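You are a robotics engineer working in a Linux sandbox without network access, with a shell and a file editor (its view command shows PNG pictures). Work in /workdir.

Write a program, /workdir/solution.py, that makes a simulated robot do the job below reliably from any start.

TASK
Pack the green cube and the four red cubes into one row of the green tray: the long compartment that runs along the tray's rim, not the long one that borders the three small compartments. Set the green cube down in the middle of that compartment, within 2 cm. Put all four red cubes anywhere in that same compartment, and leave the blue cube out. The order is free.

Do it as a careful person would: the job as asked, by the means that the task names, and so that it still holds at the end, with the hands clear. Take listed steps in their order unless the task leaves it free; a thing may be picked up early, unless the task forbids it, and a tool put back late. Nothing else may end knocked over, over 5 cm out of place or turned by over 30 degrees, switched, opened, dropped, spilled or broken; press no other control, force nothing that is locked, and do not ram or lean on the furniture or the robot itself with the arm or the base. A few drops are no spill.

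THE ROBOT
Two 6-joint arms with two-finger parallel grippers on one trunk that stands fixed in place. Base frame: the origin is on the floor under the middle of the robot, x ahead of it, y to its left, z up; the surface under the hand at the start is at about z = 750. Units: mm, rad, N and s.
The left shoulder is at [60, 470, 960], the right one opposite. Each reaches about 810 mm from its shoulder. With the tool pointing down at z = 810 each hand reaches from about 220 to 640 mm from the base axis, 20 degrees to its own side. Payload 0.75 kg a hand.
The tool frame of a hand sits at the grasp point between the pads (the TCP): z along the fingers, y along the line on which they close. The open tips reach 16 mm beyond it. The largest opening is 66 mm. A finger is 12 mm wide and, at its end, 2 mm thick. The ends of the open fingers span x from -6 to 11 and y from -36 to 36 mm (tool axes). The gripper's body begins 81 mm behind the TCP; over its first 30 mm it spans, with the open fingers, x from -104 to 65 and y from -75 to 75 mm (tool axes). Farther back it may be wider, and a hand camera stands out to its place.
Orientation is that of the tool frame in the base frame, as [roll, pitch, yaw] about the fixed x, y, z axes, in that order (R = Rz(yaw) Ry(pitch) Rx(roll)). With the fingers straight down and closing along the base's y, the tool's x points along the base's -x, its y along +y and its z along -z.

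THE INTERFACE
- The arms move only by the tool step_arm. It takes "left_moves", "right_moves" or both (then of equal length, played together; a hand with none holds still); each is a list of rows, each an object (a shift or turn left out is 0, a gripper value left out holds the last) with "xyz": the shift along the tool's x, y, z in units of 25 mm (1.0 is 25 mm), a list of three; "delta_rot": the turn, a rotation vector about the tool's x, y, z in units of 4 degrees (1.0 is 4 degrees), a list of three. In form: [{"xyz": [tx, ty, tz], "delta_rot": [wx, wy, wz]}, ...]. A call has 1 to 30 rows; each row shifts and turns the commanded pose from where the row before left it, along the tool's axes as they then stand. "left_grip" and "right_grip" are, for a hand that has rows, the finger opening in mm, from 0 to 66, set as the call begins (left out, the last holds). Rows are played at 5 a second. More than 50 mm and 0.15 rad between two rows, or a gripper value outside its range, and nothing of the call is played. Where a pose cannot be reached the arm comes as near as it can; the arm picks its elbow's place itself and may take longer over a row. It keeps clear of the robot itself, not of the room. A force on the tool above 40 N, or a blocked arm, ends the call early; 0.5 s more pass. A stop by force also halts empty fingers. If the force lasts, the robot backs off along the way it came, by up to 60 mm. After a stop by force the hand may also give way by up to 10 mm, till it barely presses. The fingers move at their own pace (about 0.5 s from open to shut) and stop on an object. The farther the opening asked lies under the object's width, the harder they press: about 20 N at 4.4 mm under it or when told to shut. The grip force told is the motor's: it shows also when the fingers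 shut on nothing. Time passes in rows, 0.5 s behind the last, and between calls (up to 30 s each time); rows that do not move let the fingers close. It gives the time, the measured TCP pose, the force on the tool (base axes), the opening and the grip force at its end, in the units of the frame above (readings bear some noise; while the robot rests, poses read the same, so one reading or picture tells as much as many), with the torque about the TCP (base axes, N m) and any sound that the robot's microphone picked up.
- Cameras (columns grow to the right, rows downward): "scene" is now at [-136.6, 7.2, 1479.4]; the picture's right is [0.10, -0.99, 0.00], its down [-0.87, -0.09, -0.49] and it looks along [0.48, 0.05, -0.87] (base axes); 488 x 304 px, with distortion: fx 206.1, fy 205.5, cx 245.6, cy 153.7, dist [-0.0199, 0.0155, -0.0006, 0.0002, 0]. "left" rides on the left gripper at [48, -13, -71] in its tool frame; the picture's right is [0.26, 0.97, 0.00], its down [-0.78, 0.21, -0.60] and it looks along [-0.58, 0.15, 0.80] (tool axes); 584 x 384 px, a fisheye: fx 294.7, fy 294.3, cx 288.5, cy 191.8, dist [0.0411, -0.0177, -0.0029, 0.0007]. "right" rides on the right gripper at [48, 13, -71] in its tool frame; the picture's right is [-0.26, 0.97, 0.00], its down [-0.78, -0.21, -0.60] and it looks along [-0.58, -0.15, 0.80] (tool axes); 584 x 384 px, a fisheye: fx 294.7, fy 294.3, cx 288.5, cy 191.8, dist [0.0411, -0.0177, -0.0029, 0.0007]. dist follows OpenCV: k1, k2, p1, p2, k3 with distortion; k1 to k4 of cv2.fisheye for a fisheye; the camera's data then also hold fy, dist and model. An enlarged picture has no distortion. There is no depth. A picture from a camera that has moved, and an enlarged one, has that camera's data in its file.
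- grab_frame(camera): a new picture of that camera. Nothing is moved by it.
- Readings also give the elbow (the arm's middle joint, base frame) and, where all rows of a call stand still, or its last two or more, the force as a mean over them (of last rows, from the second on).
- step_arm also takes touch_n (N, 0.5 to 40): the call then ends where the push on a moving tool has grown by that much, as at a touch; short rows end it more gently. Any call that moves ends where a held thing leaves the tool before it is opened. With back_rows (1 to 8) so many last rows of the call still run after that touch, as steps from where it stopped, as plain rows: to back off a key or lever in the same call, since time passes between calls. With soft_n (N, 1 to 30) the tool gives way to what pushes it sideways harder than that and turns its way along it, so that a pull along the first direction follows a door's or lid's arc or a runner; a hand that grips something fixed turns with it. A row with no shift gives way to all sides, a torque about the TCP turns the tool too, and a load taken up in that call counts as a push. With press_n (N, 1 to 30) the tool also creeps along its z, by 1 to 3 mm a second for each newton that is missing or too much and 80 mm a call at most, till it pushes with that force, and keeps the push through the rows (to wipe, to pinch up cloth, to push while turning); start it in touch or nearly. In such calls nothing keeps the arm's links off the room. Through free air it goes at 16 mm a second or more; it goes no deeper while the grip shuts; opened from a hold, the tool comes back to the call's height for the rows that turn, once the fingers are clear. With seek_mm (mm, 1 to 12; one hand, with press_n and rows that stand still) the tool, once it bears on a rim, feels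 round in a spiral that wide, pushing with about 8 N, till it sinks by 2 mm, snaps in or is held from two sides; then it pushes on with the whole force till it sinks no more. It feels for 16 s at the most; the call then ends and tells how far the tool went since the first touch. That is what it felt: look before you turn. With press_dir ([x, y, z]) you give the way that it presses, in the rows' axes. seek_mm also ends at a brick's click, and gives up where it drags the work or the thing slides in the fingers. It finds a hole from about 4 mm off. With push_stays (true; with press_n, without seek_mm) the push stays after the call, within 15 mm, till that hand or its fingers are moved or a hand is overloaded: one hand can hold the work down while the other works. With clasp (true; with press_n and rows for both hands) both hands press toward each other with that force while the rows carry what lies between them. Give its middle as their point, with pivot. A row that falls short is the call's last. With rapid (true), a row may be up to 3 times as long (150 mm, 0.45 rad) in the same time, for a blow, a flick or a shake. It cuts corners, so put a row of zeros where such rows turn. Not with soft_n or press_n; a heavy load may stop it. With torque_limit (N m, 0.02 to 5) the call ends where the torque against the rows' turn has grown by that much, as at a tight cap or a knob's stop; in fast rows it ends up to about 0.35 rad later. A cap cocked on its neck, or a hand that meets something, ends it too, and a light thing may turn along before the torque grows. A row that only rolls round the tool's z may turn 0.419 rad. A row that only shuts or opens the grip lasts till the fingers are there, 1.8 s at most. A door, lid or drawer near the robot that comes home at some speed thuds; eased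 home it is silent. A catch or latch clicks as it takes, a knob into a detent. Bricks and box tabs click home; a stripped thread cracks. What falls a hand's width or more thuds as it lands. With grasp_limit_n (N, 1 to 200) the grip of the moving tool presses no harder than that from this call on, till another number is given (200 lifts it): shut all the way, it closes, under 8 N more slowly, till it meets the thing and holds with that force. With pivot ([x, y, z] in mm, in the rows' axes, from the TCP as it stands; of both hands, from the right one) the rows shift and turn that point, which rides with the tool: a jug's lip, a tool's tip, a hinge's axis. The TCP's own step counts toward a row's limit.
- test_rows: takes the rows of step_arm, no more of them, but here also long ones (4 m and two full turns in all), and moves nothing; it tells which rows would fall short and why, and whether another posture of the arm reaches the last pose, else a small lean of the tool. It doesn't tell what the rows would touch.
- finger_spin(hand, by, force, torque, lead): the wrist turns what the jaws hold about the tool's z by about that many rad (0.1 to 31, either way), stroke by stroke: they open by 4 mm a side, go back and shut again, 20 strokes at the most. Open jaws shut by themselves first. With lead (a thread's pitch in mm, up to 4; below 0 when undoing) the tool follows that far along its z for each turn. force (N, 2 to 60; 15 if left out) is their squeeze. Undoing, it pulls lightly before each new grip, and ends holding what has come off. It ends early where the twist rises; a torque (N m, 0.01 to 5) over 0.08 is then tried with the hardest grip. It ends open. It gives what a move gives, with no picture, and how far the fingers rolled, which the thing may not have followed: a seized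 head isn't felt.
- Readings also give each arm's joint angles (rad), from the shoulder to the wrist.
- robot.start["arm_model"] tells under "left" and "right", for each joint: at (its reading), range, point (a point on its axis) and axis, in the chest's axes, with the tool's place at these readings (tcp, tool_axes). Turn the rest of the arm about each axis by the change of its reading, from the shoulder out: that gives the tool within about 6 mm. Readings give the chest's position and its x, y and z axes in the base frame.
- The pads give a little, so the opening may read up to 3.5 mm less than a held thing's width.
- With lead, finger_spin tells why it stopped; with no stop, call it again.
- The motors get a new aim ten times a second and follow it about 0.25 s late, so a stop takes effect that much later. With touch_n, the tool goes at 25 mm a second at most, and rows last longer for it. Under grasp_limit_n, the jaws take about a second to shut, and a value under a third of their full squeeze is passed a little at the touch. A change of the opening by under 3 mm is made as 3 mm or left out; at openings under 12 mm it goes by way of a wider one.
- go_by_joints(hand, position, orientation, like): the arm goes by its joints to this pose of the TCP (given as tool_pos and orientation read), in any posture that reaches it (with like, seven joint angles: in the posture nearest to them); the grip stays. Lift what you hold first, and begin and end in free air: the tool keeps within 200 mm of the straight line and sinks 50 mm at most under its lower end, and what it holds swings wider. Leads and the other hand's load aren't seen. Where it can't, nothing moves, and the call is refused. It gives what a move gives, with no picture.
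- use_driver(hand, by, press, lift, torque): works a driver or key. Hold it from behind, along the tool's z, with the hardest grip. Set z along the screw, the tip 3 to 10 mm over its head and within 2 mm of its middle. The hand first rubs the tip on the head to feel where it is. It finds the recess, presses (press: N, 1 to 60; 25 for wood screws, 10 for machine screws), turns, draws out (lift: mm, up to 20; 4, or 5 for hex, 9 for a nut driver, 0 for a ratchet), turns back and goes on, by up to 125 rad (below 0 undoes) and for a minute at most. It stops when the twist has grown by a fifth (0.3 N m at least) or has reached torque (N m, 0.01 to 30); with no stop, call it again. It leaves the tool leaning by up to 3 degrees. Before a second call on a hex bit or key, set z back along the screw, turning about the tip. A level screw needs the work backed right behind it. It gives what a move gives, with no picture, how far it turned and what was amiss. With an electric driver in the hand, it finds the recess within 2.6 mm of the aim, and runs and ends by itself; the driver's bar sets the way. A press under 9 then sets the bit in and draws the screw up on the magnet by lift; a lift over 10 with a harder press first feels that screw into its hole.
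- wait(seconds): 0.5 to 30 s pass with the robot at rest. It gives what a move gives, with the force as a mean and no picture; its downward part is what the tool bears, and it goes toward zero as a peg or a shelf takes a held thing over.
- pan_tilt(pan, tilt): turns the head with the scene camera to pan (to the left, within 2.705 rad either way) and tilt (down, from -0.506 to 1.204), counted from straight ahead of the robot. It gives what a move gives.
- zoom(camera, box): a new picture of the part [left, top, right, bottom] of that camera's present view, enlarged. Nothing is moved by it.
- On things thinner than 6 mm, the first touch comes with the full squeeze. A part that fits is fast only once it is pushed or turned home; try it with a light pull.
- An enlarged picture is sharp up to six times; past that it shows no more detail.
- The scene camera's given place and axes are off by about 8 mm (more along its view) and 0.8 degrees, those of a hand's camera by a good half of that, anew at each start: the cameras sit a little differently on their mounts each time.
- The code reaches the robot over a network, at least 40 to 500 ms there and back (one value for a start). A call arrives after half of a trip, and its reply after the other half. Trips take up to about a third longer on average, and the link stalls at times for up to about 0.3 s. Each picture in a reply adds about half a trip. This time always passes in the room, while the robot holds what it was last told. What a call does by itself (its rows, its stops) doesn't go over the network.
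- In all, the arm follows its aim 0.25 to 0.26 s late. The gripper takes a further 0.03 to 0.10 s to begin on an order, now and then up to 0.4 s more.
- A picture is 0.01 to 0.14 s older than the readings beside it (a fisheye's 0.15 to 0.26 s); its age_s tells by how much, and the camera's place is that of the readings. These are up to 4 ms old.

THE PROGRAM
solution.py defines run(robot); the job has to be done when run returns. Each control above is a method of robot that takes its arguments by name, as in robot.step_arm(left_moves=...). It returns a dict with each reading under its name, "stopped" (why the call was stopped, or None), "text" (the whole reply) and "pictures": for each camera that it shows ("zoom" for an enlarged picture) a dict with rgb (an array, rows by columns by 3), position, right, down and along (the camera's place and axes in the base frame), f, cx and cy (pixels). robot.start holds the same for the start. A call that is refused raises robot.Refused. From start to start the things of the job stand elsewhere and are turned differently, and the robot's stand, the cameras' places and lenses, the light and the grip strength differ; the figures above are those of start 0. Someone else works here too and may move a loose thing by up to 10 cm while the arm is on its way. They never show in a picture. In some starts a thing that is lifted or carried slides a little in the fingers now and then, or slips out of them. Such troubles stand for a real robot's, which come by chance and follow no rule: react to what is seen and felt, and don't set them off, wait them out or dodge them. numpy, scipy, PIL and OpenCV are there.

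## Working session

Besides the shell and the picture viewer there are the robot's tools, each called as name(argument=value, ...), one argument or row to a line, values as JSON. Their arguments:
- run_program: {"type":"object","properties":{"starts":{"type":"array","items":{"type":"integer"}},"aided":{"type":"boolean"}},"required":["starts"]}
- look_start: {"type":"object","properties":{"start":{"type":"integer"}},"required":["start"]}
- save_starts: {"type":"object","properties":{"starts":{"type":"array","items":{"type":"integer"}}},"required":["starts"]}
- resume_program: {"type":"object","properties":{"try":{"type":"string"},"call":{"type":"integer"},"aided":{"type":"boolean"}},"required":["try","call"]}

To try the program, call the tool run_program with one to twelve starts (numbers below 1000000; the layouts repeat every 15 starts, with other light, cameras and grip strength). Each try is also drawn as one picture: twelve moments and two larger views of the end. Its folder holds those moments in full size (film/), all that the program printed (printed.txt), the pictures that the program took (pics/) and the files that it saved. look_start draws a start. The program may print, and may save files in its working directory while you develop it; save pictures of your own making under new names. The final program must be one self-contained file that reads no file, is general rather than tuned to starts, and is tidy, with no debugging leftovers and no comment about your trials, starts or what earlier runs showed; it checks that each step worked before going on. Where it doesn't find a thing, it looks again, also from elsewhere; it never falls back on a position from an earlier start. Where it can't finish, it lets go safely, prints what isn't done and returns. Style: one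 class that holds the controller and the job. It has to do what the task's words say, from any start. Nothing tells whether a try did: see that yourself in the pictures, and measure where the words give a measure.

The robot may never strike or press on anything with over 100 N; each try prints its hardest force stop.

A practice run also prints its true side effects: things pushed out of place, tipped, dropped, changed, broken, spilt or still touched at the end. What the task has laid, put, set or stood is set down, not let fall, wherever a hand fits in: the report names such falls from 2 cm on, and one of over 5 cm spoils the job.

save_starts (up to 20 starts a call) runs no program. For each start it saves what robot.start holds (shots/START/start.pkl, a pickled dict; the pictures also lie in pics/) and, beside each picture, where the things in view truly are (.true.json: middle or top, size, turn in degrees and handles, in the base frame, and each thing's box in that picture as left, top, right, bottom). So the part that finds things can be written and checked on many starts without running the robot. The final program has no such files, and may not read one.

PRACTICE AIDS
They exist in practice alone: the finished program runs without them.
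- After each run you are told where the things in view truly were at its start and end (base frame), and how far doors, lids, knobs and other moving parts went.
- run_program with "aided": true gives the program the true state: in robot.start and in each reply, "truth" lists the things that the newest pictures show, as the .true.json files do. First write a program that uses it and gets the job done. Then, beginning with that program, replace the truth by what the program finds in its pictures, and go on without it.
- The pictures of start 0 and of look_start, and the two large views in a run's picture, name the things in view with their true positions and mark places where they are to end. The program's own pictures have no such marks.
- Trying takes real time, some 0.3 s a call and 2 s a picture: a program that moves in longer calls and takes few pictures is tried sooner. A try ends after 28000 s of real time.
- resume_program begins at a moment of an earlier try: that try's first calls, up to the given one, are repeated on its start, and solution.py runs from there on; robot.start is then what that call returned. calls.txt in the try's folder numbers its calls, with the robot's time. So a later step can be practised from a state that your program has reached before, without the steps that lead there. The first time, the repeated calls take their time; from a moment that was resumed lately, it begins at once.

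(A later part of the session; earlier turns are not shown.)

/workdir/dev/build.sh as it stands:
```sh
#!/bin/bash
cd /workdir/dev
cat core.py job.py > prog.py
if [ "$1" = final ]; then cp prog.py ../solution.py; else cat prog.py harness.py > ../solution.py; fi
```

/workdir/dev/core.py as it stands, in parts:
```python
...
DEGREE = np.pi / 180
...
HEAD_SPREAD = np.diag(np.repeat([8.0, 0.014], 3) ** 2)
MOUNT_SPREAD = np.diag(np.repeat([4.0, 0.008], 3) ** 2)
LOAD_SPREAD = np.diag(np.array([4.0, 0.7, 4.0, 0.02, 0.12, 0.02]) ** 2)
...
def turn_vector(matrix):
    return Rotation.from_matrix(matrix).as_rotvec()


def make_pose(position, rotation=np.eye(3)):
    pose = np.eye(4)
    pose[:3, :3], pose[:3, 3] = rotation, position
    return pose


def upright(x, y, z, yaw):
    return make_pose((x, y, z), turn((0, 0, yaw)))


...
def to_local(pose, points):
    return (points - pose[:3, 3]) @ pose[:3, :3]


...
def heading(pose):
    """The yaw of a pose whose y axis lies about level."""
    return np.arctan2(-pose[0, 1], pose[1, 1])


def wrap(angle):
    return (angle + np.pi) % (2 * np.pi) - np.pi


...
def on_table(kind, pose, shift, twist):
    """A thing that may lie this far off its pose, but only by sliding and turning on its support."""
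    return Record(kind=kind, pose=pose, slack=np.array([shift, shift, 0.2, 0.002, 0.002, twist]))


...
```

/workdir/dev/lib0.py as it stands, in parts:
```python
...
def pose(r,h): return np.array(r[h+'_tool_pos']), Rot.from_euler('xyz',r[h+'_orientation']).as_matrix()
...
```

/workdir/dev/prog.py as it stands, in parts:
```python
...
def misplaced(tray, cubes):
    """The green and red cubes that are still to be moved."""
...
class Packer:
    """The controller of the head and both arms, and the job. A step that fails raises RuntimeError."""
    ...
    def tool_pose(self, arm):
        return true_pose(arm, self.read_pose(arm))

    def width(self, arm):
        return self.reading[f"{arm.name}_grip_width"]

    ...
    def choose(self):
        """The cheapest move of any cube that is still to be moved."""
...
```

View /workdir/pics/t.png

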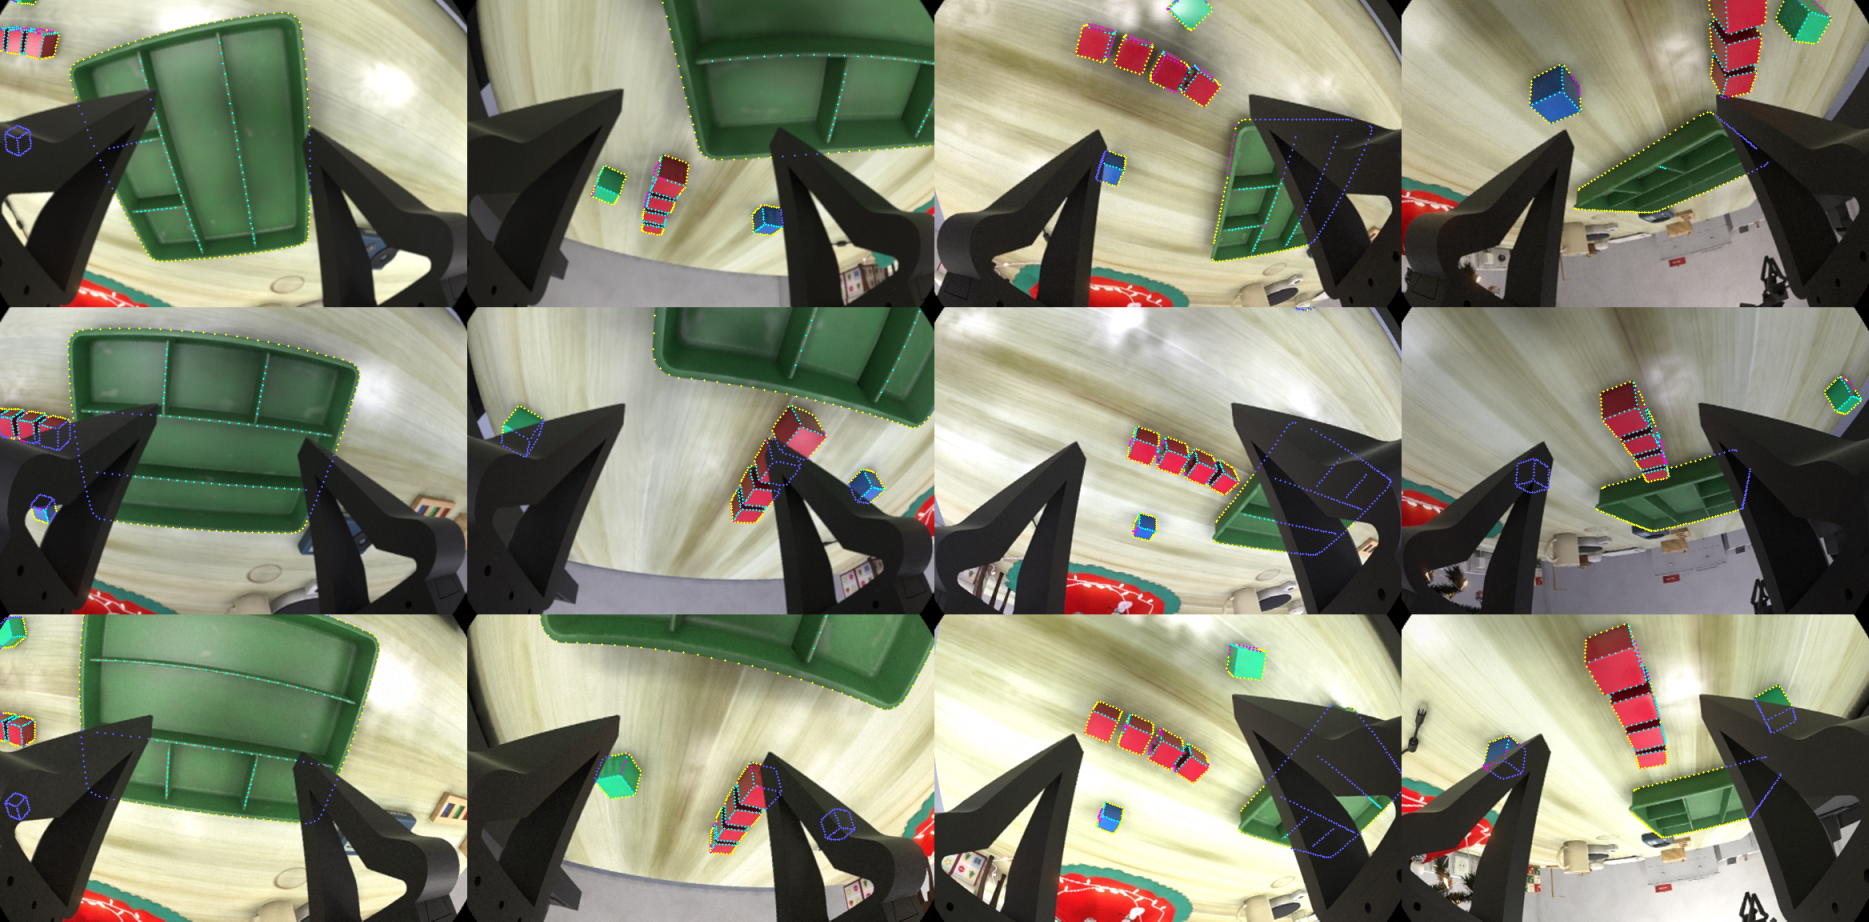

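```bash
cd /workdir/dev && sed -i 's/MOUNT_SPREAD = np.diag(np.repeat(\[4.0, 0.008\], 3) \*\* 2)/MOUNT_SPREAD = np.diag(np.repeat([5.5, 0.008], 3) ** 2)/' core.py && cat > harness.py <<'E'


# ======================= practice harness (not part of the final program)
import pickle as _pickle, time as _time, traceback as _tb
np.set_printoptions(suppress=True, precision=1, linewidth=170)
class _Tap:
    def __init__(s, robot): s._r, s.log, s.start, s.Refused = robot, [], robot.start, robot.Refused
    def __getattr__(s, name):
        def call(**kw):
            try: r = getattr(s._r, name)(**kw)
            except s._r.Refused as e:
                s.log.append((name, kw, str(e))); raise
            s.log.append((name, kw, dict(r))); return r
        return call
_lines = []
def _say(*a): _lines.append(' '.join(str(x) for x in a))
_locate = locate
def locate(view, things, spread, pivot):
    r = _locate(view, things, spread, pivot)
    _say('      fit#%d' % len(_P.robot.log), things[0].kind, r.camera[:3], r.camera[3:] / DEGREE, ' '.join('%s%d/%d' % (t.kind[0], round(a * b), b) for t, a, b in zip(things, r.share, r.seen)))
    return r
def _wrap(name, after):
    f = getattr(Packer, name)
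    def g(self, *a, **k):
        r = f(self, *a, **k); after(self, r, *a, **k); return r
    setattr(Packer, name, g)
def _st(s): return '%s@%s hd%.0f lean%.0f op%s c%.1f' % (s.arm.name, s.place[:2, 3], wrap(heading(s.place) + s.twist) / DEGREE, s.lean / DEGREE, s.opening, s.cost)
_wrap('survey', lambda p, r: _say('SURVEY#%d t=%.0f' % (len(p.robot.log), p.reading.get('clock', 0)), 'tray', p.tray.pose[:2, 3], '%.1f' % (heading(p.tray.pose) / DEGREE),
      ' '.join('%s%s' % (c.kind[0], 'T%s' % to_local(p.tray.pose, c.pose[:3, 3])[:2] if c.pose[2, 3] > 767 else c.pose[:2, 3]) for c in p.cubes)))
def _after_move(p, r, arm, goal):
    t = p.tool_pose(arm)
    _say('        mv#%d' % len(p.robot.log), arm.name[0], goal[:3, 3], 'miss', t[:3, 3] - goal[:3, 3], turn_vector(t[:3, :3] @ goal[:3, :3].T) / DEGREE, 'F', np.array(p.reading[arm.name + '_wrist_force']), 'w', p.width(arm))
_wrap('move', _after_move)
_wrap('set_grip', lambda p, r, arm, o: _say('    grip#%d' % len(p.robot.log), o, '->', p.width(arm), p.reading[arm.name + '_grip_force'], p.tool_pose(arm)[:3, 3]))
_wrap('find_load', lambda p, r, arm, v: _say('      load', p.load.pose[:3, 3]))
_pick, _put = Packer.pick, Packer.put
def _pick2(p, cube, s): _say('  PICK', cube.kind, _st(s)); return _pick(p, cube, s)
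def _put2(p, s, final): _say('  PUT', 'final' if final else 'relay', _st(s)); return _put(p, s, final)
Packer.pick, Packer.put = _pick2, _put2
_print = print
def print(*a): _say('>>', *a); _print('#%d' % len(_P.robot.log), *a)
def run(robot):
    global _P
    tap = _Tap(robot); _P = Packer(tap)
    try: _P.run()
    except Exception: _print(_tb.format_exc()); _say(_tb.format_exc())
    open('trace.txt', 'w').write('\n'.join(_lines) + '\n')
    _pickle.dump((robot.start, tap.log), open('log.pkl', 'wb'))
E
./build.sh
cat > t_plan.py <<'E'
from prog import *
import pickle,time,json,sys
np.set_printoptions(suppress=True, precision=0, linewidth=160)
def st(s): return '%s@%s hd%.0f ln%.0f op%.0f c%.1f' % (s.arm.name[0], s.place[:2, 3], wrap(heading(s.place) + s.twist) / DEGREE, s.lean / DEGREE, s.opening, s.cost)
for n in map(int,sys.argv[1:]) if sys.argv[1:] else range(15):
    T=json.load(open(f'../shots/{n}/pics/000_scene.true.json'))['things']
    for c in ['left','right']: T+=[t for t in json.load(open(f'../shots/{n}/pics/000_{c}.true.json'))['things'] if not any(t.get('centre')==u.get('centre') for u in T)]
    P=Packer(Record(start=pickle.load(open(f'../shots/{n}/start.pkl','rb'))))
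    t=[t for t in T if t['name']=='compartment tray'][0]
    P.tray=on_table('tray',upright(*t['centre'][:2],750,t['yaw']*DEGREE),1,1)
    C=sorted([t for t in T if t['name']=='cube'],key=lambda t:t['centre'][0])
    P.cubes=[on_table(k,upright(*c['centre'],c['yaw']*DEGREE),1,1) for k,c in zip(['green']+['red']*4+['blue'],C)]
    P.table=Record(pose=make_pose((0,0,1500),[[0,-1,0],[-1,0,0],[0,0,-1]]),model=None,focal=np.full(2,720.),centre=np.array([620,800]),bare=np.ones((700,1100)))
    print('layout',n)
    for k in range(14):
        if not misplaced(P.tray,P.cubes): break
        t0=time.time(); m=P.choose()
        if m.cost==np.inf: print('  STUCK'); break
        print('  ',m.cube.kind[0],st(m.grasp),'->',st(m.release),to_local(P.tray.pose,m.release.place[:3,3])[0].round() if m.final else 'relay','%.1f'%m.cost,'%.1fs'%(time.time()-t0))
        m.cube.pose=m.release.place
E
python3 t_plan.py
```

```text
layout 0
   r l@[426.  89.] hd-96 ln0 op66 c0.0 -> l@[370. 339.] hd-75 ln0 op43 c0.0 -52.0 0.0 2.0s
   r l@[424.  51.] hd-90 ln12 op66 c0.1 -> l@[470. 366.] hd-75 ln12 op43 c0.1 52.0 0.2 1.2s
   g l@[285.  30.] hd-33 ln0 op66 c0.1 -> l@[420. 353.] hd-75 ln0 op38 c0.7 -0.0 0.7 0.6s
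   r l@[424.  12.] hd-88 ln12 op66 c0.4 -> l@[521. 380.] hd-75 ln12 op34 c2.0 104.0 2.4 0.4s
   r l@[426. -27.] hd-87 ln12 op66 c2.2 -> l@[320. 326.] hd-75 ln12 op34 c2.0 -104.0 4.2 0.1s
layout 1
   r l@[386. -31.] hd-96 ln12 op66 c1.1 -> l@[401. 247.] hd-63 ln12 op43 c0.1 -52.0 1.2 3.4s
   g l@[320. -79.] hd-18 ln12 op66 c2.0 -> l@[451. 272.] hd-63 ln12 op43 c0.6 4.0 2.6 2.5s
   r l@[385. -69.] hd-90 ln24 op66 c1.0 -> l@[497. 296.] hd-63 ln24 op38 c2.6 56.0 3.6 2.8s
   r r@[ 384. -108.] hd92 ln0 op66 c0.0 -> r@[300.   0.] hd0 ln0 op56 c0.0 relay 7.3 2.3s
   r l@[300.   0.] hd0 ln0 op66 c0.0 -> l@[355. 223.] hd-63 ln0 op34 c1.3 -104.0 1.3 1.1s
   r r@[ 387. -147.] hd3 ln0 op66 c0.0 -> r@[300.   0.] hd0 ln0 op56 c0.0 relay 7.7 1.2s
   r l@[300.   0.] hd0 ln0 op66 c0.0 -> l@[540. 317.] hd-63 ln0 op34 c1.7 104.0 1.7 0.2s
layout 2
   r r@[ 474. -199.] hd90 ln12 op66 c0.1 -> r@[380.  27.] hd-1 ln12 op38 c2.4 -100.0 2.5 1.6s
   r r@[ 474. -239.] hd92 ln0 op66 c0.0 -> r@[260. -40.] hd60 ln0 op56 c0.3 relay 6.7 5.6s
   r l@[260. -40.] hd-120 ln12 op66 c0.1 -> l@[382. 179.] hd-1 ln12 op43 c0.1 52.0 0.2 2.9s
   g r@[ 260. -216.] hd19 ln-12 op66 c0.1 -> r@[260.   0.] hd0 ln-12 op56 c0.3 relay 7.2 3.6s
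   g l@[260.   0.] hd-90 ln0 op66 c0.1 -> l@[381. 123.] hd-1 ln0 op43 c0.4 -4.0 0.6 2.2s
   r r@[ 476. -161.] hd174 ln-35 op66 c0.8 -> r@[381.  75.] hd179 ln-35 op34 c7.0 -52.0 7.8 2.7s
   r r@[ 476. -277.] hd3 ln0 op66 c0.0 -> r@[260.   0.] hd90 ln0 op56 c0.4 relay 8.0 0.9s
   r l@[260.   0.] hd-90 ln0 op66 c0.1 -> l@[383. 231.] hd-1 ln0 op34 c1.3 104.0 1.4 0.2s
layout 3
   g l@[239.  62.] hd-160 ln0 op66 c0.2 -> l@[514. 413.] hd78 ln0 op43 c0.0 -0.0 0.2 1.6s
   r l@[476. 107.] hd-96 ln12 op66 c0.1 -> l@[569. 401.] hd78 ln12 op43 c0.7 56.0 0.8 1.6s
   r l@[474.  68.] hd-90 ln12 op66 c0.3 -> l@[459. 424.] hd78 ln12 op43 c0.7 -56.0 1.1 0.8s
   r l@[474.  29.] hd-88 ln12 op66 c1.6 -> l@[412. 434.] hd78 ln12 op34 c3.8 -104.0 5.3 2.5s
   r l@[476. -10.] hd93 ln-24 op66 c2.2 -> l@[616. 391.] hd-102 ln-24 op34 c6.7 104.0 8.9 2.6s
layout 4
   g l@[295.  68.] hd-20 ln0 op66 c0.0 -> l@[592. 383.] hd20 ln0 op43 c0.1 0.0 0.1 2.9s
   r l@[526. 111.] hd-96 ln12 op66 c1.2 -> l@[573. 436.] hd20 ln12 op43 c0.6 -56.0 1.8 3.6s
   r l@[524.  72.] hd90 ln-24 op66 c1.4 -> l@[611. 331.] hd-160 ln-24 op43 c1.4 56.0 2.9 3.0s
   r l@[524.  33.] hd-88 ln24 op66 c2.4 -> l@[556. 481.] hd20 ln24 op34 c6.5 -104.0 8.9 4.6s
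   r l@[526.  -6.] hd-87 ln35 op66 c2.9 -> l@[627. 285.] hd20 ln35 op34 c7.7 104.0 10.6 1.1s
layout 5
   g l@[298.   9.] hd-61 ln0 op66 c0.0 -> l@[387. 378.] hd2 ln0 op43 c0.0 0.0 0.0 4.6s
   r l@[532.  69.] hd84 ln-24 op66 c2.2 -> l@[389. 322.] hd2 ln-24 op43 c1.0 -56.0 3.1 5.7s
   r l@[530.  31.] hd90 ln-35 op66 c2.0 -> l@[385. 434.] hd-178 ln-35 op43 c3.2 56.0 5.3 4.8s
   r r@[533. -47.] hd93 ln35 op66 c1.9 -> r@[300.   0.] hd90 ln35 op56 c0.8 relay 10.4 4.2s
   r l@[300.   0.] hd0 ln0 op66 c0.0 -> l@[383. 482.] hd2 ln0 op34 c1.7 104.0 1.7 1.8s
   r r@[530.  -8.] hd2 ln35 op66 c2.5 -> r@[300.   0.] hd90 ln35 op56 c0.8 relay 11.0 2.0s
   r l@[300.   0.] hd0 ln0 op66 c0.0 -> l@[390. 274.] hd2 ln0 op34 c1.7 -104.0 1.7 0.2s
layout 6
   r r@[ 387. -215.] hd48 ln24 op66 c0.4 -> r@[488.  -4.] hd45 ln24 op43 c1.9 52.0 2.2 0.4s
   r r@[ 414. -186.] hd48 ln24 op66 c0.4 -> r@[562. -78.] hd45 ln24 op43 c2.0 -52.0 2.4 0.3s
   g r@[256.  37.] hd147 ln24 op66 c0.4 -> r@[525. -41.] hd45 ln24 op38 c2.4 0.0 2.8 0.2s
   r r@[ 441. -158.] hd45 ln24 op66 c0.4 -> r@[454.  30.] hd45 ln24 op34 c4.7 100.0 5.1 0.1s
   r r@[ 470. -133.] hd39 ln24 op66 c0.4 -> r@[ 596. -112.] hd45 ln24 op34 c5.1 -100.0 5.5 0.0s
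layout 7
   g l@[294. -41.] hd-132 ln12 op66 c0.3 -> l@[411. 123.] hd-100 ln12 op43 c0.1 0.0 0.4 0.8s
   r l@[479.  19.] hd84 ln-24 op66 c1.6 -> l@[356. 132.] hd-100 ln-24 op43 c1.0 56.0 2.6 0.6s
   r l@[477. -19.] hd90 ln-24 op66 c3.1 -> l@[466. 113.] hd80 ln-24 op43 c1.0 -56.0 4.1 2.7s
   r r@[477. -58.] hd92 ln35 op66 c0.8 -> r@[308. 141.] hd80 ln35 op34 c7.0 104.0 7.8 2.0s
   r r@[480. -97.] hd3 ln12 op66 c0.1 -> r@[300.   0.] hd0 ln12 op56 c0.1 relay 10.2 0.8s
   r l@[300.   0.] hd0 ln0 op66 c0.0 -> l@[513. 105.] hd-100 ln0 op34 c4.0 -104.0 4.0 0.1s
layout 8
   g l@[296. -87.] hd52 ln-24 op66 c1.6 -> l@[495. 317.] hd-136 ln-24 op43 c0.4 0.0 2.0 6.4s
   r r@[ 476. -157.] hd93 ln0 op66 c0.0 -> r@[300.   0.] hd0 ln0 op56 c0.0 relay 6.4 7.5s
   r l@[300.   0.] hd0 ln0 op66 c0.0 -> l@[456. 357.] hd44 ln0 op43 c0.4 -56.0 0.4 4.7s
   r r@[ 474. -119.] hd92 ln0 op66 c0.1 -> r@[300.   0.] hd0 ln0 op56 c0.0 relay 6.6 5.2s
   r l@[300.   0.] hd0 ln0 op66 c0.0 -> l@[534. 277.] hd44 ln0 op43 c0.4 56.0 0.4 2.7s
   r r@[474. -79.] hd90 ln12 op66 c0.2 -> r@[300.   0.] hd0 ln12 op56 c0.1 relay 8.0 3.1s
   r l@[300.   0.] hd0 ln0 op66 c0.0 -> l@[423. 392.] hd44 ln0 op34 c1.7 -104.0 1.7 1.3s
   r r@[476. -41.] hd84 ln24 op66 c0.4 -> r@[300.   0.] hd90 ln24 op56 c0.4 relay 9.0 1.5s
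   r l@[300.   0.] hd0 ln0 op66 c0.0 -> l@[567. 242.] hd44 ln0 op34 c2.3 104.0 2.3 0.1s
layout 9
   g l@[ 274. -130.] hd74 ln-24 op66 c2.3 -> l@[411. 153.] hd175 ln-24 op43 c0.5 0.0 2.8 5.6s
   r r@[ 424. -148.] hd-90 ln-35 op66 c0.8 -> r@[402.  53.] hd175 ln-35 op34 c5.7 -100.0 6.4 6.9s
   r r@[ 424. -187.] hd92 ln0 op66 c0.0 -> r@[260.   0.] hd90 ln0 op56 c0.3 relay 7.1 5.1s
   r l@[260.   0.] hd-90 ln0 op66 c0.1 -> l@[416. 208.] hd-5 ln0 op43 c0.4 56.0 0.6 3.1s
   r r@[ 426. -110.] hd-6 ln0 op66 c0.0 -> r@[260.   0.] hd90 ln0 op56 c0.3 relay 8.3 3.1s
   r l@[260.   0.] hd-90 ln0 op66 c0.1 -> l@[406. 101.] hd-5 ln0 op34 c1.7 -52.0 1.9 1.5s
   r r@[ 426. -226.] hd3 ln0 op66 c0.0 -> r@[260.   0.] hd90 ln0 op56 c0.3 relay 8.3 1.0s
   r l@[260.   0.] hd-90 ln0 op66 c0.1 -> l@[420. 256.] hd-5 ln0 op34 c1.7 104.0 1.9 0.1s
layout 10
   g l@[295. -82.] hd64 ln-24 op66 c1.0 -> l@[456. 249.] hd-66 ln-24 op43 c0.4 -0.0 1.3 5.1s
   r r@[ 516. -147.] hd93 ln12 op66 c0.1 -> r@[300.   0.] hd0 ln12 op56 c0.1 relay 6.7 6.4s
   r l@[300.   0.] hd0 ln0 op66 c0.0 -> l@[405. 226.] hd-66 ln0 op43 c0.4 -56.0 0.4 3.5s
   r r@[ 513. -108.] hd92 ln12 op66 c0.6 -> r@[300.   0.] hd0 ln12 op56 c0.1 relay 7.1 3.8s
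   r l@[300.   0.] hd0 ln0 op66 c0.0 -> l@[507. 272.] hd-66 ln0 op43 c0.4 56.0 0.4 2.2s
   r r@[513. -69.] hd90 ln24 op66 c0.8 -> r@[300.   0.] hd90 ln24 op56 c0.4 relay 8.9 2.3s
   r l@[300.   0.] hd0 ln0 op66 c0.0 -> l@[551. 291.] hd-66 ln0 op34 c1.7 104.0 1.7 1.0s
   r r@[515. -31.] hd84 ln35 op66 c1.0 -> r@[300.   0.] hd90 ln35 op56 c0.8 relay 9.5 1.0s
   r l@[300.   0.] hd0 ln0 op66 c0.0 -> l@[361. 207.] hd-66 ln0 op34 c1.7 -104.0 1.7 0.2s
layout 11
   r l@[476.  72.] hd-96 ln12 op66 c0.4 -> l@[527. 324.] hd6 ln12 op43 c0.1 -52.0 0.5 2.6s
   r l@[474.  34.] hd-90 ln12 op66 c1.4 -> l@[538. 220.] hd6 ln12 op43 c0.1 52.0 1.5 2.0s
   g l@[230.  19.] hd-26 ln-12 op66 c0.8 -> l@[532. 272.] hd6 ln-12 op34 c1.3 0.0 2.2 1.5s
   r l@[474.  -6.] hd-88 ln24 op66 c1.5 -> l@[543. 173.] hd6 ln24 op34 c4.3 100.0 5.8 1.7s
   r r@[476. -44.] hd3 ln24 op66 c0.4 -> r@[300.   0.] hd90 ln24 op56 c0.4 relay 8.1 1.6s
   r l@[300.   0.] hd0 ln0 op66 c0.0 -> l@[521. 375.] hd6 ln0 op34 c1.3 -104.0 1.3 0.2s
layout 12
   g l@[330.  -3.] hd-61 ln0 op66 c0.2 -> l@[320. 279.] hd3 ln0 op43 c0.0 -0.0 0.2 3.1s
   r l@[463.  19.] hd84 ln-24 op66 c1.1 -> l@[323. 223.] hd3 ln-24 op43 c1.0 -56.0 2.1 4.4s
   r l@[461. -19.] hd90 ln-24 op66 c2.1 -> l@[317. 335.] hd3 ln-24 op43 c1.0 56.0 3.1 3.5s
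   r r@[464. -97.] hd93 ln12 op66 c0.1 -> r@[300.   0.] hd0 ln12 op56 c0.1 relay 7.9 3.0s
   r l@[300.   0.] hd0 ln0 op66 c0.0 -> l@[325. 175.] hd3 ln0 op34 c1.7 -104.0 1.7 1.2s
   r r@[461. -58.] hd2 ln12 op66 c0.3 -> r@[300.   0.] hd0 ln12 op56 c0.1 relay 8.1 1.4s
   r l@[300.   0.] hd0 ln0 op66 c0.0 -> l@[314. 383.] hd3 ln0 op34 c1.7 104.0 1.7 0.1s
layout 13
   g l@[ 320. -132.] hd-59 ln24 op66 c1.8 -> l@[537.  58.] hd-60 ln24 op43 c2.0 -0.0 3.8 2.6s
   r r@[ 474. -124.] hd90 ln12 op66 c0.1 -> r@[447.   6.] hd30 ln12 op34 c6.4 104.0 6.5 4.0s
   r r@[ 474. -163.] hd92 ln0 op66 c0.0 -> r@[300. -80.] hd0 ln0 op56 c0.0 relay 8.5 2.7s
   r l@[300. -80.] hd-90 ln24 op66 c0.4 -> l@[492.  32.] hd-60 ln24 op38 c2.2 52.0 2.5 1.1s
   r r@[ 476. -202.] hd3 ln0 op66 c0.0 -> r@[300. -80.] hd0 ln0 op56 c0.0 relay 10.0 1.0s
   r l@[300. -80.] hd-90 ln24 op66 c0.4 -> l@[582.  84.] hd-60 ln24 op38 c3.6 -52.0 4.0 0.4s
   r r@[476. -86.] hd84 ln12 op66 c0.1 -> r@[ 300. -120.] hd0 ln12 op56 c0.1 relay 15.8 0.2s
   r l@[ 300. -120.] hd-90 ln35 op66 c0.8 -> l@[624. 108.] hd-60 ln35 op34 c8.8 -100.0 9.6 0.1s
layout 14
   g l@[297. 137.] hd-51 ln0 op66 c0.0 -> l@[450. 284.] hd-90 ln0 op43 c0.0 -0.0 0.0 1.6s
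   r l@[474. 142.] hd-90 ln0 op66 c0.0 -> l@[506. 284.] hd-90 ln0 op43 c0.4 -56.0 0.4 1.5s
   r l@[476. 180.] hd-96 ln0 op66 c0.0 -> l@[394. 284.] hd-90 ln0 op43 c0.4 56.0 0.4 0.8s
   r l@[474. 102.] hd-88 ln0 op66 c0.5 -> l@[554. 284.] hd-90 ln0 op34 c1.7 -104.0 2.2 0.4s
   r l@[476.  64.] hd-87 ln0 op66 c2.2 -> l@[346. 284.] hd-90 ln0 op34 c1.7 104.0 3.9 0.1s
```

run_program(
  starts=[0,2,14],
)

```text
start 0: the program ran to its end; ended at 252 s after 231 calls; force stops 0; side effects: none; picture: runs/006_start0/film.png
truly, at the start (base frame, mm): cube middle [285.0, 30.0, 765.0], turned 57.0 degrees; tray's long outer compartment top [421.0, 353.0, 754.0], turned 15.0 degrees; cube middle [426.0, 89.0, 765.0], turned -96.0 degrees; cube middle [424.0, 51.0, 765.0], turned -90.0 degrees; cube middle [424.0, 12.0, 765.0], turned -88.0 degrees; cube middle [426.0, -27.0, 765.0], turned -87.0 degrees; compartment tray middle [440.0, 279.0, 767.0], turned 15.0 degrees; cube middle [570.0, 40.0, 765.0], turned -90.0 degrees; barrel plug middle [650.0, -118.0, 755.0], turned 108.0 degrees; ferrite bead middle [704.0, -95.0, 756.0], turned 110.0 degrees
truly, at the end (base frame, mm): cube middle [417.0, 352.0, 769.0], turned 15.0 degrees; tray's long outer compartment top [421.0, 353.0, 754.0], turned 15.0 degrees; cube middle [370.0, 339.0, 769.0], turned -76.0 degrees; cube middle [471.0, 366.0, 769.0], turned -76.0 degrees; cube middle [516.0, 378.0, 769.0], turned -75.0 degrees; cube middle [316.0, 327.0, 769.0], turned -75.0 degrees; read key middle [508.0, 562.0, 776.0], slid to -0.0 (shut 0.0, open 2.0); colour reader middle [530.0, 580.0, 765.0], turned -90.0 degrees; compartment tray middle [440.0, 279.0, 767.0], turned 15.0 degrees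; sorting board middle [460.0, 810.0, 758.0], turned -90.0 degrees
truly, parts that move: read key slides from 0 (shut) to 2 (open) mm: -0 at the start, -0 to -0 on the way, -0 at the end; turntable key slides from 0 (shut) to 2 (open) mm: -0 at the start, -0 to -0 on the way, -0 at the end; turntable plate turns from 0 (shut) to 360 (open) degrees: 0 at the start, 0 to 0 on the way, 0 at the end
#231 Done: the green cube is in the middle of the row, with the four red ones beside it.

start 2: the program ran to its end; ended at 574 s after 432 calls; force stops 1, the hardest at 40 N; side effects: none; picture: runs/006_start2/film.png
truly, at the start (base frame, mm): cube middle [260.0, -216.0, 765.0], turned -71.0 degrees; tray's long outer compartment top [381.0, 128.0, 754.0], turned 89.0 degrees; cube middle [476.0, -161.0, 765.0], turned -96.0 degrees; cube middle [474.0, -199.0, 765.0], turned -90.0 degrees; cube middle [474.0, -239.0, 765.0], turned -88.0 degrees; cube middle [476.0, -277.0, 765.0], turned -87.0 degrees; compartment tray middle [458.0, 126.0, 767.0], turned 89.0 degrees; cube middle [620.0, -211.0, 765.0], turned -90.0 degrees; barrel plug middle [700.0, -118.0, 755.0], turned 108.0 degrees
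truly, at the end (base frame, mm): cube middle [380.0, 133.0, 769.0], turned -1.0 degrees; tray's long outer compartment top [381.0, 128.0, 754.0], turned 89.0 degrees; cube middle [381.0, 180.0, 769.0], turned 89.0 degrees; cube middle [379.0, 74.0, 769.0], turned 89.0 degrees; cube middle [382.0, 236.0, 769.0], turned 86.0 degrees; cube middle [379.0, 21.0, 769.0], turned -179.0 degrees; read key middle [558.0, 562.0, 776.0], slid to -0.0 (shut 0.0, open 2.0); colour reader middle [580.0, 580.0, 765.0], turned -90.0 degrees; sorting board middle [510.0, 810.0, 758.0], turned -90.0 degrees
truly, parts that move: read key slides from 0 (shut) to 2 (open) mm: -0 at the start, -0 to -0 on the way, -0 at the end
#83 Setback: the right arm doesn't get to its goal
#180 Setback: the right arm was stopped: stopped in row 3 (right hand): the force on the tool passed its limit at 40 N (the readings are from after the stop); the commanded pose is now the measured one
#432 Done: the green cube is in the middle of the row, with the four red ones beside it.

start 14: the program ran to its end; ended at 334 s after 233 calls; force stops 0; side effects: none; picture: runs/006_start14/film.png
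truly, at the start (base frame, mm): cube middle [297.0, 137.0, 765.0], turned 39.0 degrees; tray's long outer compartment top [450.0, 284.0, 754.0], turned 180.0 degrees; cube middle [476.0, 180.0, 765.0], turned -96.0 degrees; cube middle [474.0, 142.0, 765.0], turned -90.0 degrees; cube middle [474.0, 102.0, 765.0], turned -88.0 degrees; cube middle [476.0, 64.0, 765.0], turned -87.0 degrees; compartment tray middle [450.0, 361.0, 767.0], turned 180.0 degrees; cube middle [620.0, 131.0, 765.0], turned -90.0 degrees; read key middle [558.0, 562.0, 776.0], slid to -0.0 (shut 0.0, open 2.0); colour reader middle [580.0, 580.0, 765.0], turned -90.0 degrees; barrel plug middle [700.0, -118.0, 755.0], turned 108.0 degrees
truly, at the end (base frame, mm): cube middle [447.0, 284.0, 769.0], turned 0.0 degrees; tray's long outer compartment top [450.0, 284.0, 754.0], turned 180.0 degrees; cube middle [397.0, 283.0, 769.0], turned -90.0 degrees; cube middle [502.0, 285.0, 769.0], turned -90.0 degrees; cube middle [550.0, 285.0, 769.0], turned -90.0 degrees; cube middle [341.0, 285.0, 769.0], turned -180.0 degrees; compartment tray middle [450.0, 361.0, 767.0], turned 180.0 degrees; read key middle [558.0, 562.0, 776.0], slid to -0.0 (shut 0.0, open 2.0); colour reader middle [580.0, 580.0, 765.0], turned -90.0 degrees; sorting board middle [510.0, 810.0, 758.0], turned -90.0 degrees
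truly, parts that move: read key slides from 0 (shut) to 2 (open) mm: -0 at the start, -0 to -0 on the way, -0 at the end; turntable key slides from 0 (shut) to 2 (open) mm: -0 at the start, -0 to -0 on the way, -0 at the end
#151 Setback: the tray one is not where it was
#233 Done: the green cube is in the middle of the row, with the four red ones beside it.
```

```bash
cd /workdir && head -75 runs/006_start0/trace.txt | cut -c1-200
```

```text
        mv#2 l [300. 520. 970.] miss [ 0.  -0.7  0.5] [-0.3 -0.4 -0.1] F [7.5 0.3 4.6] w 66.0
        mv#5 r [ 300. -520.  970.] miss [-0.6  1.5  0.3] [ 1.  -0.2  0.1] F [13.6 -1.7  4.3] w 66.0
SURVEY#12 t=12 tray [437.8 276.7] 14.7 g[283.4  26.8] r[422.9   9. ] r[422.7  48.3] r[425.2 -30.4] r[424.5  86.4] b[569.3  37.5]
  PICK red left@[424.5  86.4] hd-95 lean0 op66.0 c0.0
        mv#15 l [424.5  86.4 870. ] miss [-0.5 -0.4  2.8] [0.3 0.  0.3] F [-14.5  15.7  -1.7] w 66.0
      fit#16 fingers [-3.7  1.8 -3.8] [-0.2  0.   0.4] f68/68
      fit#16 tray [-8.  -9.8  7.5] [-3.6 -0.5  3. ] t2/2 g27/32 r16/16 r19/19 r25/25 r27/33 b35/42
        mv#17 l [425.4  83.5 815. ] miss [-1.  -1.9 -0.6] [-0.1 -0.  -0.4] F [-5.4  4.9  3.4] w 66.0
      fit#18 tray [-0.5  1.  -3.5] [-0.9 -0.2 -0. ] t3/3 g2/3 r12/12 r15/15 r23/23 r26/34 b25/25
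        mv#19 l [425.2  85.8 804. ] miss [-0.5  0.1 -2.8] [-0.   0.2 -0.3] F [-15.3  15.2   1.4] w 66.0
        mv#20 l [425.2  85.8 794. ] miss [-0.4 -0.1  1.4] [ 0.2  0.4 -0.3] F [-13.   11.9   3.4] w 66.0
        mv#21 l [425.2  85.8 784. ] miss [ 3.6 -1.4  2.9] [-0.2 -0.9  0.4] F [ 4.4 -3.8  5. ] w 66.0
        mv#22 l [425.2  85.8 784. ] miss [-0.5 -0.7 -0.9] [-0.3  0.   0. ] F [ 2.9 -2.7  4.4] w 66.0
        mv#23 l [425.2  85.8 775. ] miss [-0.7  1.3 -0.7] [0.3 0.2 0. ] F [-3.9  2.8  5.3] w 66.0
    grip#24 0 -> 29.0 19.8 [424.7  86.9 773. ]
        mv#25 l [424.7  86.9 783. ] miss [-2.   1.7 -9.9] [ 0.5  0.6 -0.1] F [ 1.5 -0.9 -2.6] w 29.0
        mv#26 l [424.7  86.9 795. ] miss [ -4.1   4.  -13.9] [ 1.3  1.4 -0.1] F [-2.2  1.1 -8.3] w 29.0
        mv#27 l [424.7  86.9 811. ] miss [ 0.1 -0.7  1. ] [0.1 0.2 0.1] F [-1.   1.2 -7. ] w 29.0
        mv#28 l [424.7  86.9 843. ] miss [0.1 0.  0.2] [-0.3 -0.3  0. ] F [-2.1  0.9 -7.9] w 29.0
  PUT final left@[368.1 337.5] hd-75 lean0 op43.0 c0.0
        mv#30 l [368.1 337.5 847. ] miss [-1.5 -0.8  2.2] [-0.6  0.1  0.2] F [11.6 -6.2 -3.2] w 29.0
      fit#31 red [2.3 0.  3.1] [ 0.2 -0.6 -0.1] r34/42
      load [-2.4 -0.   6.9]
      fit#31 tray [-1.6  2.9  0.8] [-0.6 -0.6  0.4] t71/71 g0/0 r11/14 r23/28 r21/28 b42/42
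        mv#32 l [367.6 339.9 822.1] miss [ 4.5 -0.   9.1] [-1.  -1.9  0.1] F [ 2.4 -1.6  5.3] w 29.0
        mv#33 l [367.6 339.9 822.1] miss [-0.8  3.1 -1.2] [0.2 0.  0.3] F [-5.5  4.5  1.2] w 29.0
      fit#34 red [ 0.1 -0.  -0.3] [ 0.1  0.  -0.1] r33/42
      load [-2.4 -0.   7.2]
      fit#34 tray [-0.5  0.8 -0.1] [-0.2  0.1 -0. ] t53/55 g0/0 r11/14 r22/27 r13/16 b24/24
        mv#35 l [367.6 339.9 805.4] miss [1.5 0.9 2.2] [-0.  -0.1  0.1] F [ 3.2 -1.3  5.2] w 29.0
        mv#36 l [367.6 339.9 795.4] miss [-0.9 -1.8 -0.2] [ 0.1  0.2 -0.3] F [ 2.5 -0.1  5.8] w 29.0
        mv#37 l [367.6 339.9 785.4] miss [ 0.3 -2.  -0.3] [-0.1 -0.2 -0.2] F [ 2.3 -2.9  5.4] w 29.0
        mv#38 l [367.6 339.9 776.4] miss [ 0.5 -0.5  0.7] [-0.   0.1  0. ] F [ 0.9 -1.5  7.3] w 29.0
    grip#39 43.0 -> 43.0 0.0 [367.4 339.7 776. ]
        mv#40 l [367.4 339.7 786. ] miss [-4.6  2.3 -9.8] [0.5 1.3 0. ] F [ 8.9 -2.8 -8.4] w 43.0
        mv#41 l [367.4 339.7 798. ] miss [-2.6  1.  -2.7] [0.2 0.3 0.1] F [-1.4  2.1 -9.1] w 43.0
        mv#42 l [367.4 339.7 814. ] miss [-1.2 -1.3 -0.2] [-0.1  0.2  0.1] F [-1.9  1.9 -8.8] w 43.0
        mv#43 l [367.4 339.7 843. ] miss [-0.2 -0.9 -0.2] [-0.1 -0.2  0.1] F [-2.3  0.7 -9.2] w 43.0
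        mv#46 l [300. 520. 970.] miss [0.7 0.2 0.6] [-0.1  0.2 -0.1] F [ 0.6 -1.4 -9.4] w 43.0
SURVEY#51 t=56 tray [437.8 276.7] 14.7 g[283.4  26.7] r[422.9   9. ] r[425.2 -30.4] r[422.7  48.3] rT[-53.1  76.7] b[569.3  37.5]
  PICK red left@[422.7  48.3] hd-89 lean12 op66.0 c0.1
    grip#52 66.0 -> 66.0 0.0 [301.1 521.1 972. ]
        mv#55 l [422.5  62.1 869.8] miss [ 2.7 -0.7  1.2] [-0.  -0.4  0.2] F [-14.9  16.6  -0.5] w 66.0
      fit#56 tray [ 0.3  0.1 -0.3] [-0.1  0.1  0.3] t0/0 g34/42 r16/16 r25/25 r33/33 r0/0 b35/42
        mv#57 l [422.7  50.2 814.8] miss [ 1.6 -2.8  5.3] [-0.2 -0.  -0. ] F [ 4.3 -3.3  4.3] w 66.0
        mv#58 l [422.7  50.2 814.8] miss [ 0.1 -0.8 -0.6] [-0.2 -0.1 -0.2] F [ 3.5 -2.9  4.9] w 66.0
      fit#59 tray [-0.   0.1 -1.4] [-0.2 -0.   0. ] t0/0 g27/34 r13/13 r23/23 r32/32 r0/0 b33/42
        mv#60 l [422.7  50.3 803.9] miss [-0.7  1.8 -0.7] [ 0.2 -0.1 -0.2] F [ 2.7 -2.9  5.9] w 66.0
        mv#61 l [422.7  50.3 793.9] miss [-2.7  2.9 -3.7] [ 0.8  0.7 -0. ] F [-12.9  13.8   4.4] w 66.0
        mv#62 l [422.7  50.3 793.9] miss [-0.2  0.6 -3. ] [0.2 0.  0.1] F [-7.9  8.6  3.2] w 66.0
        mv#63 l [422.7  50.3 783.9] miss [ 0.4 -1.8  4. ] [-0.3 -0.1  0.4] F [-11.9  14.    3.7] w 66.0
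        mv#64 l [422.7  50.3 783.9] miss [ 1.4 -2.4  1. ] [-0.4 -0.4  0.1] F [-10.5  10.9   2.9] w 66.0
        mv#65 l [422.7  50.3 774.9] miss [ 0.2 -1.8  2.2] [-0.4 -0.1 -0.4] F [ 3.  -3.3  5.1] w 66.0
        mv#66 l [422.7  50.3 774.9] miss [ 0.8 -0.2  0.1] [ 0.1 -0.2 -0.1] F [ 1.2 -2.3  5.1] w 66.0
    grip#67 0 -> 29.0 19.8 [423.1  51.  773.6]
        mv#68 l [423.1  51.  783.6] miss [ -1.6   1.  -10.1] [ 0.4  0.4 -0.1] F [ 2.2 -2.3 -2.5] w 29.0
        mv#69 l [423.1  51.  795.6] miss [ -6.    4.4 -14.8] [1.4 1.7 0.1] F [-2.3  1.2 -7. ] w 29.0
        mv#70 l [423.1  51.  811.6] miss [-0.5 -0.3 -0.9] [ 0.2  0.1 -0.1] F [-2.1  1.  -9.2] w 29.0
        mv#71 l [423.1  51.  843. ] miss [-0.6  0.3  0.2] [-0.2  0.  -0.1] F [ 0.3 -1.7 -8.8] w 29.0
  PUT final left@[468.7 363.9] hd-75 lean12 op43.0 c0.1
        mv#73 l [468.2 365.9 846.8] miss [ 0.1 -2.6  1.7] [-0.9 -0.1  0.1] F [14.2 -2.8 -5.2] w 29.0
      fit#74 red [0.7 0.1 2.3] [ 0.   0.7 -0. ] r34/42
      load [-0.7 -0.1  7.6]
      fit#74 tray [-0.3  3.7 -1.2] [ 0.5 -0.4  0.2] t39/39 g0/0 r0/0 r0/0 r30/34 b42/42
        mv#75 l [468.2 366.2 822.5] miss [ 2.9  0.3 14.2] [-0.2 -1.5  0.4] F [4.  1.1 4.9] w 29.0
        mv#76 l [468.2 366.2 822.5] miss [-0.9 -0.5 -0.5] [-0.   0.1 -0. ] F [-0.1  0.5  4.5] w 29.0
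      fit#77 red [ 0.  -0.   0.1] [-0.1  0.2 -0.1] r35/42
      load [-0.8 -0.   7.5]
      fit#77 tray [-0.4  0.9 -0.7] [ 0.1 -0.1  0.1] t35/35 g0/0 r0/0 r0/0 r31/42 b42/42
        mv#78 l [468.2 366.2 805.5] miss [ 0.3 -0.1  0.2] [0.1 0.  0.1] F [-0.8  0.9  4.8] w 29.0
        mv#79 l [468.2 366.2 795.5] miss [ 0.6 -0.8  1.1] [-0.1 -0.2 -0.4] F [ 2.9 -0.8  5.2] w 29.0
        mv#80 l [468.2 366.2 785.5] miss [-1.4  0.3 -0.7] [ 0.2  0.2 -0.2] F [4.2 0.  5.6] w 29.0
        mv#81 l [468.2 366.2 776.5] miss [-0.3 -1.   0.8] [-0.2 -0.1  0.1] F [1.7 0.1 7. ] w 29.0
    grip#82 43.0 -> 43.0 0.1 [467.3 365.2 775. ]
        mv#83 l [467.3 365.2 785. ] miss [ -4.7   0.5 -10.6] [ 0.1  1.3 -0.1] F [-4.6 -0.3 -3.5] w 43.0
```

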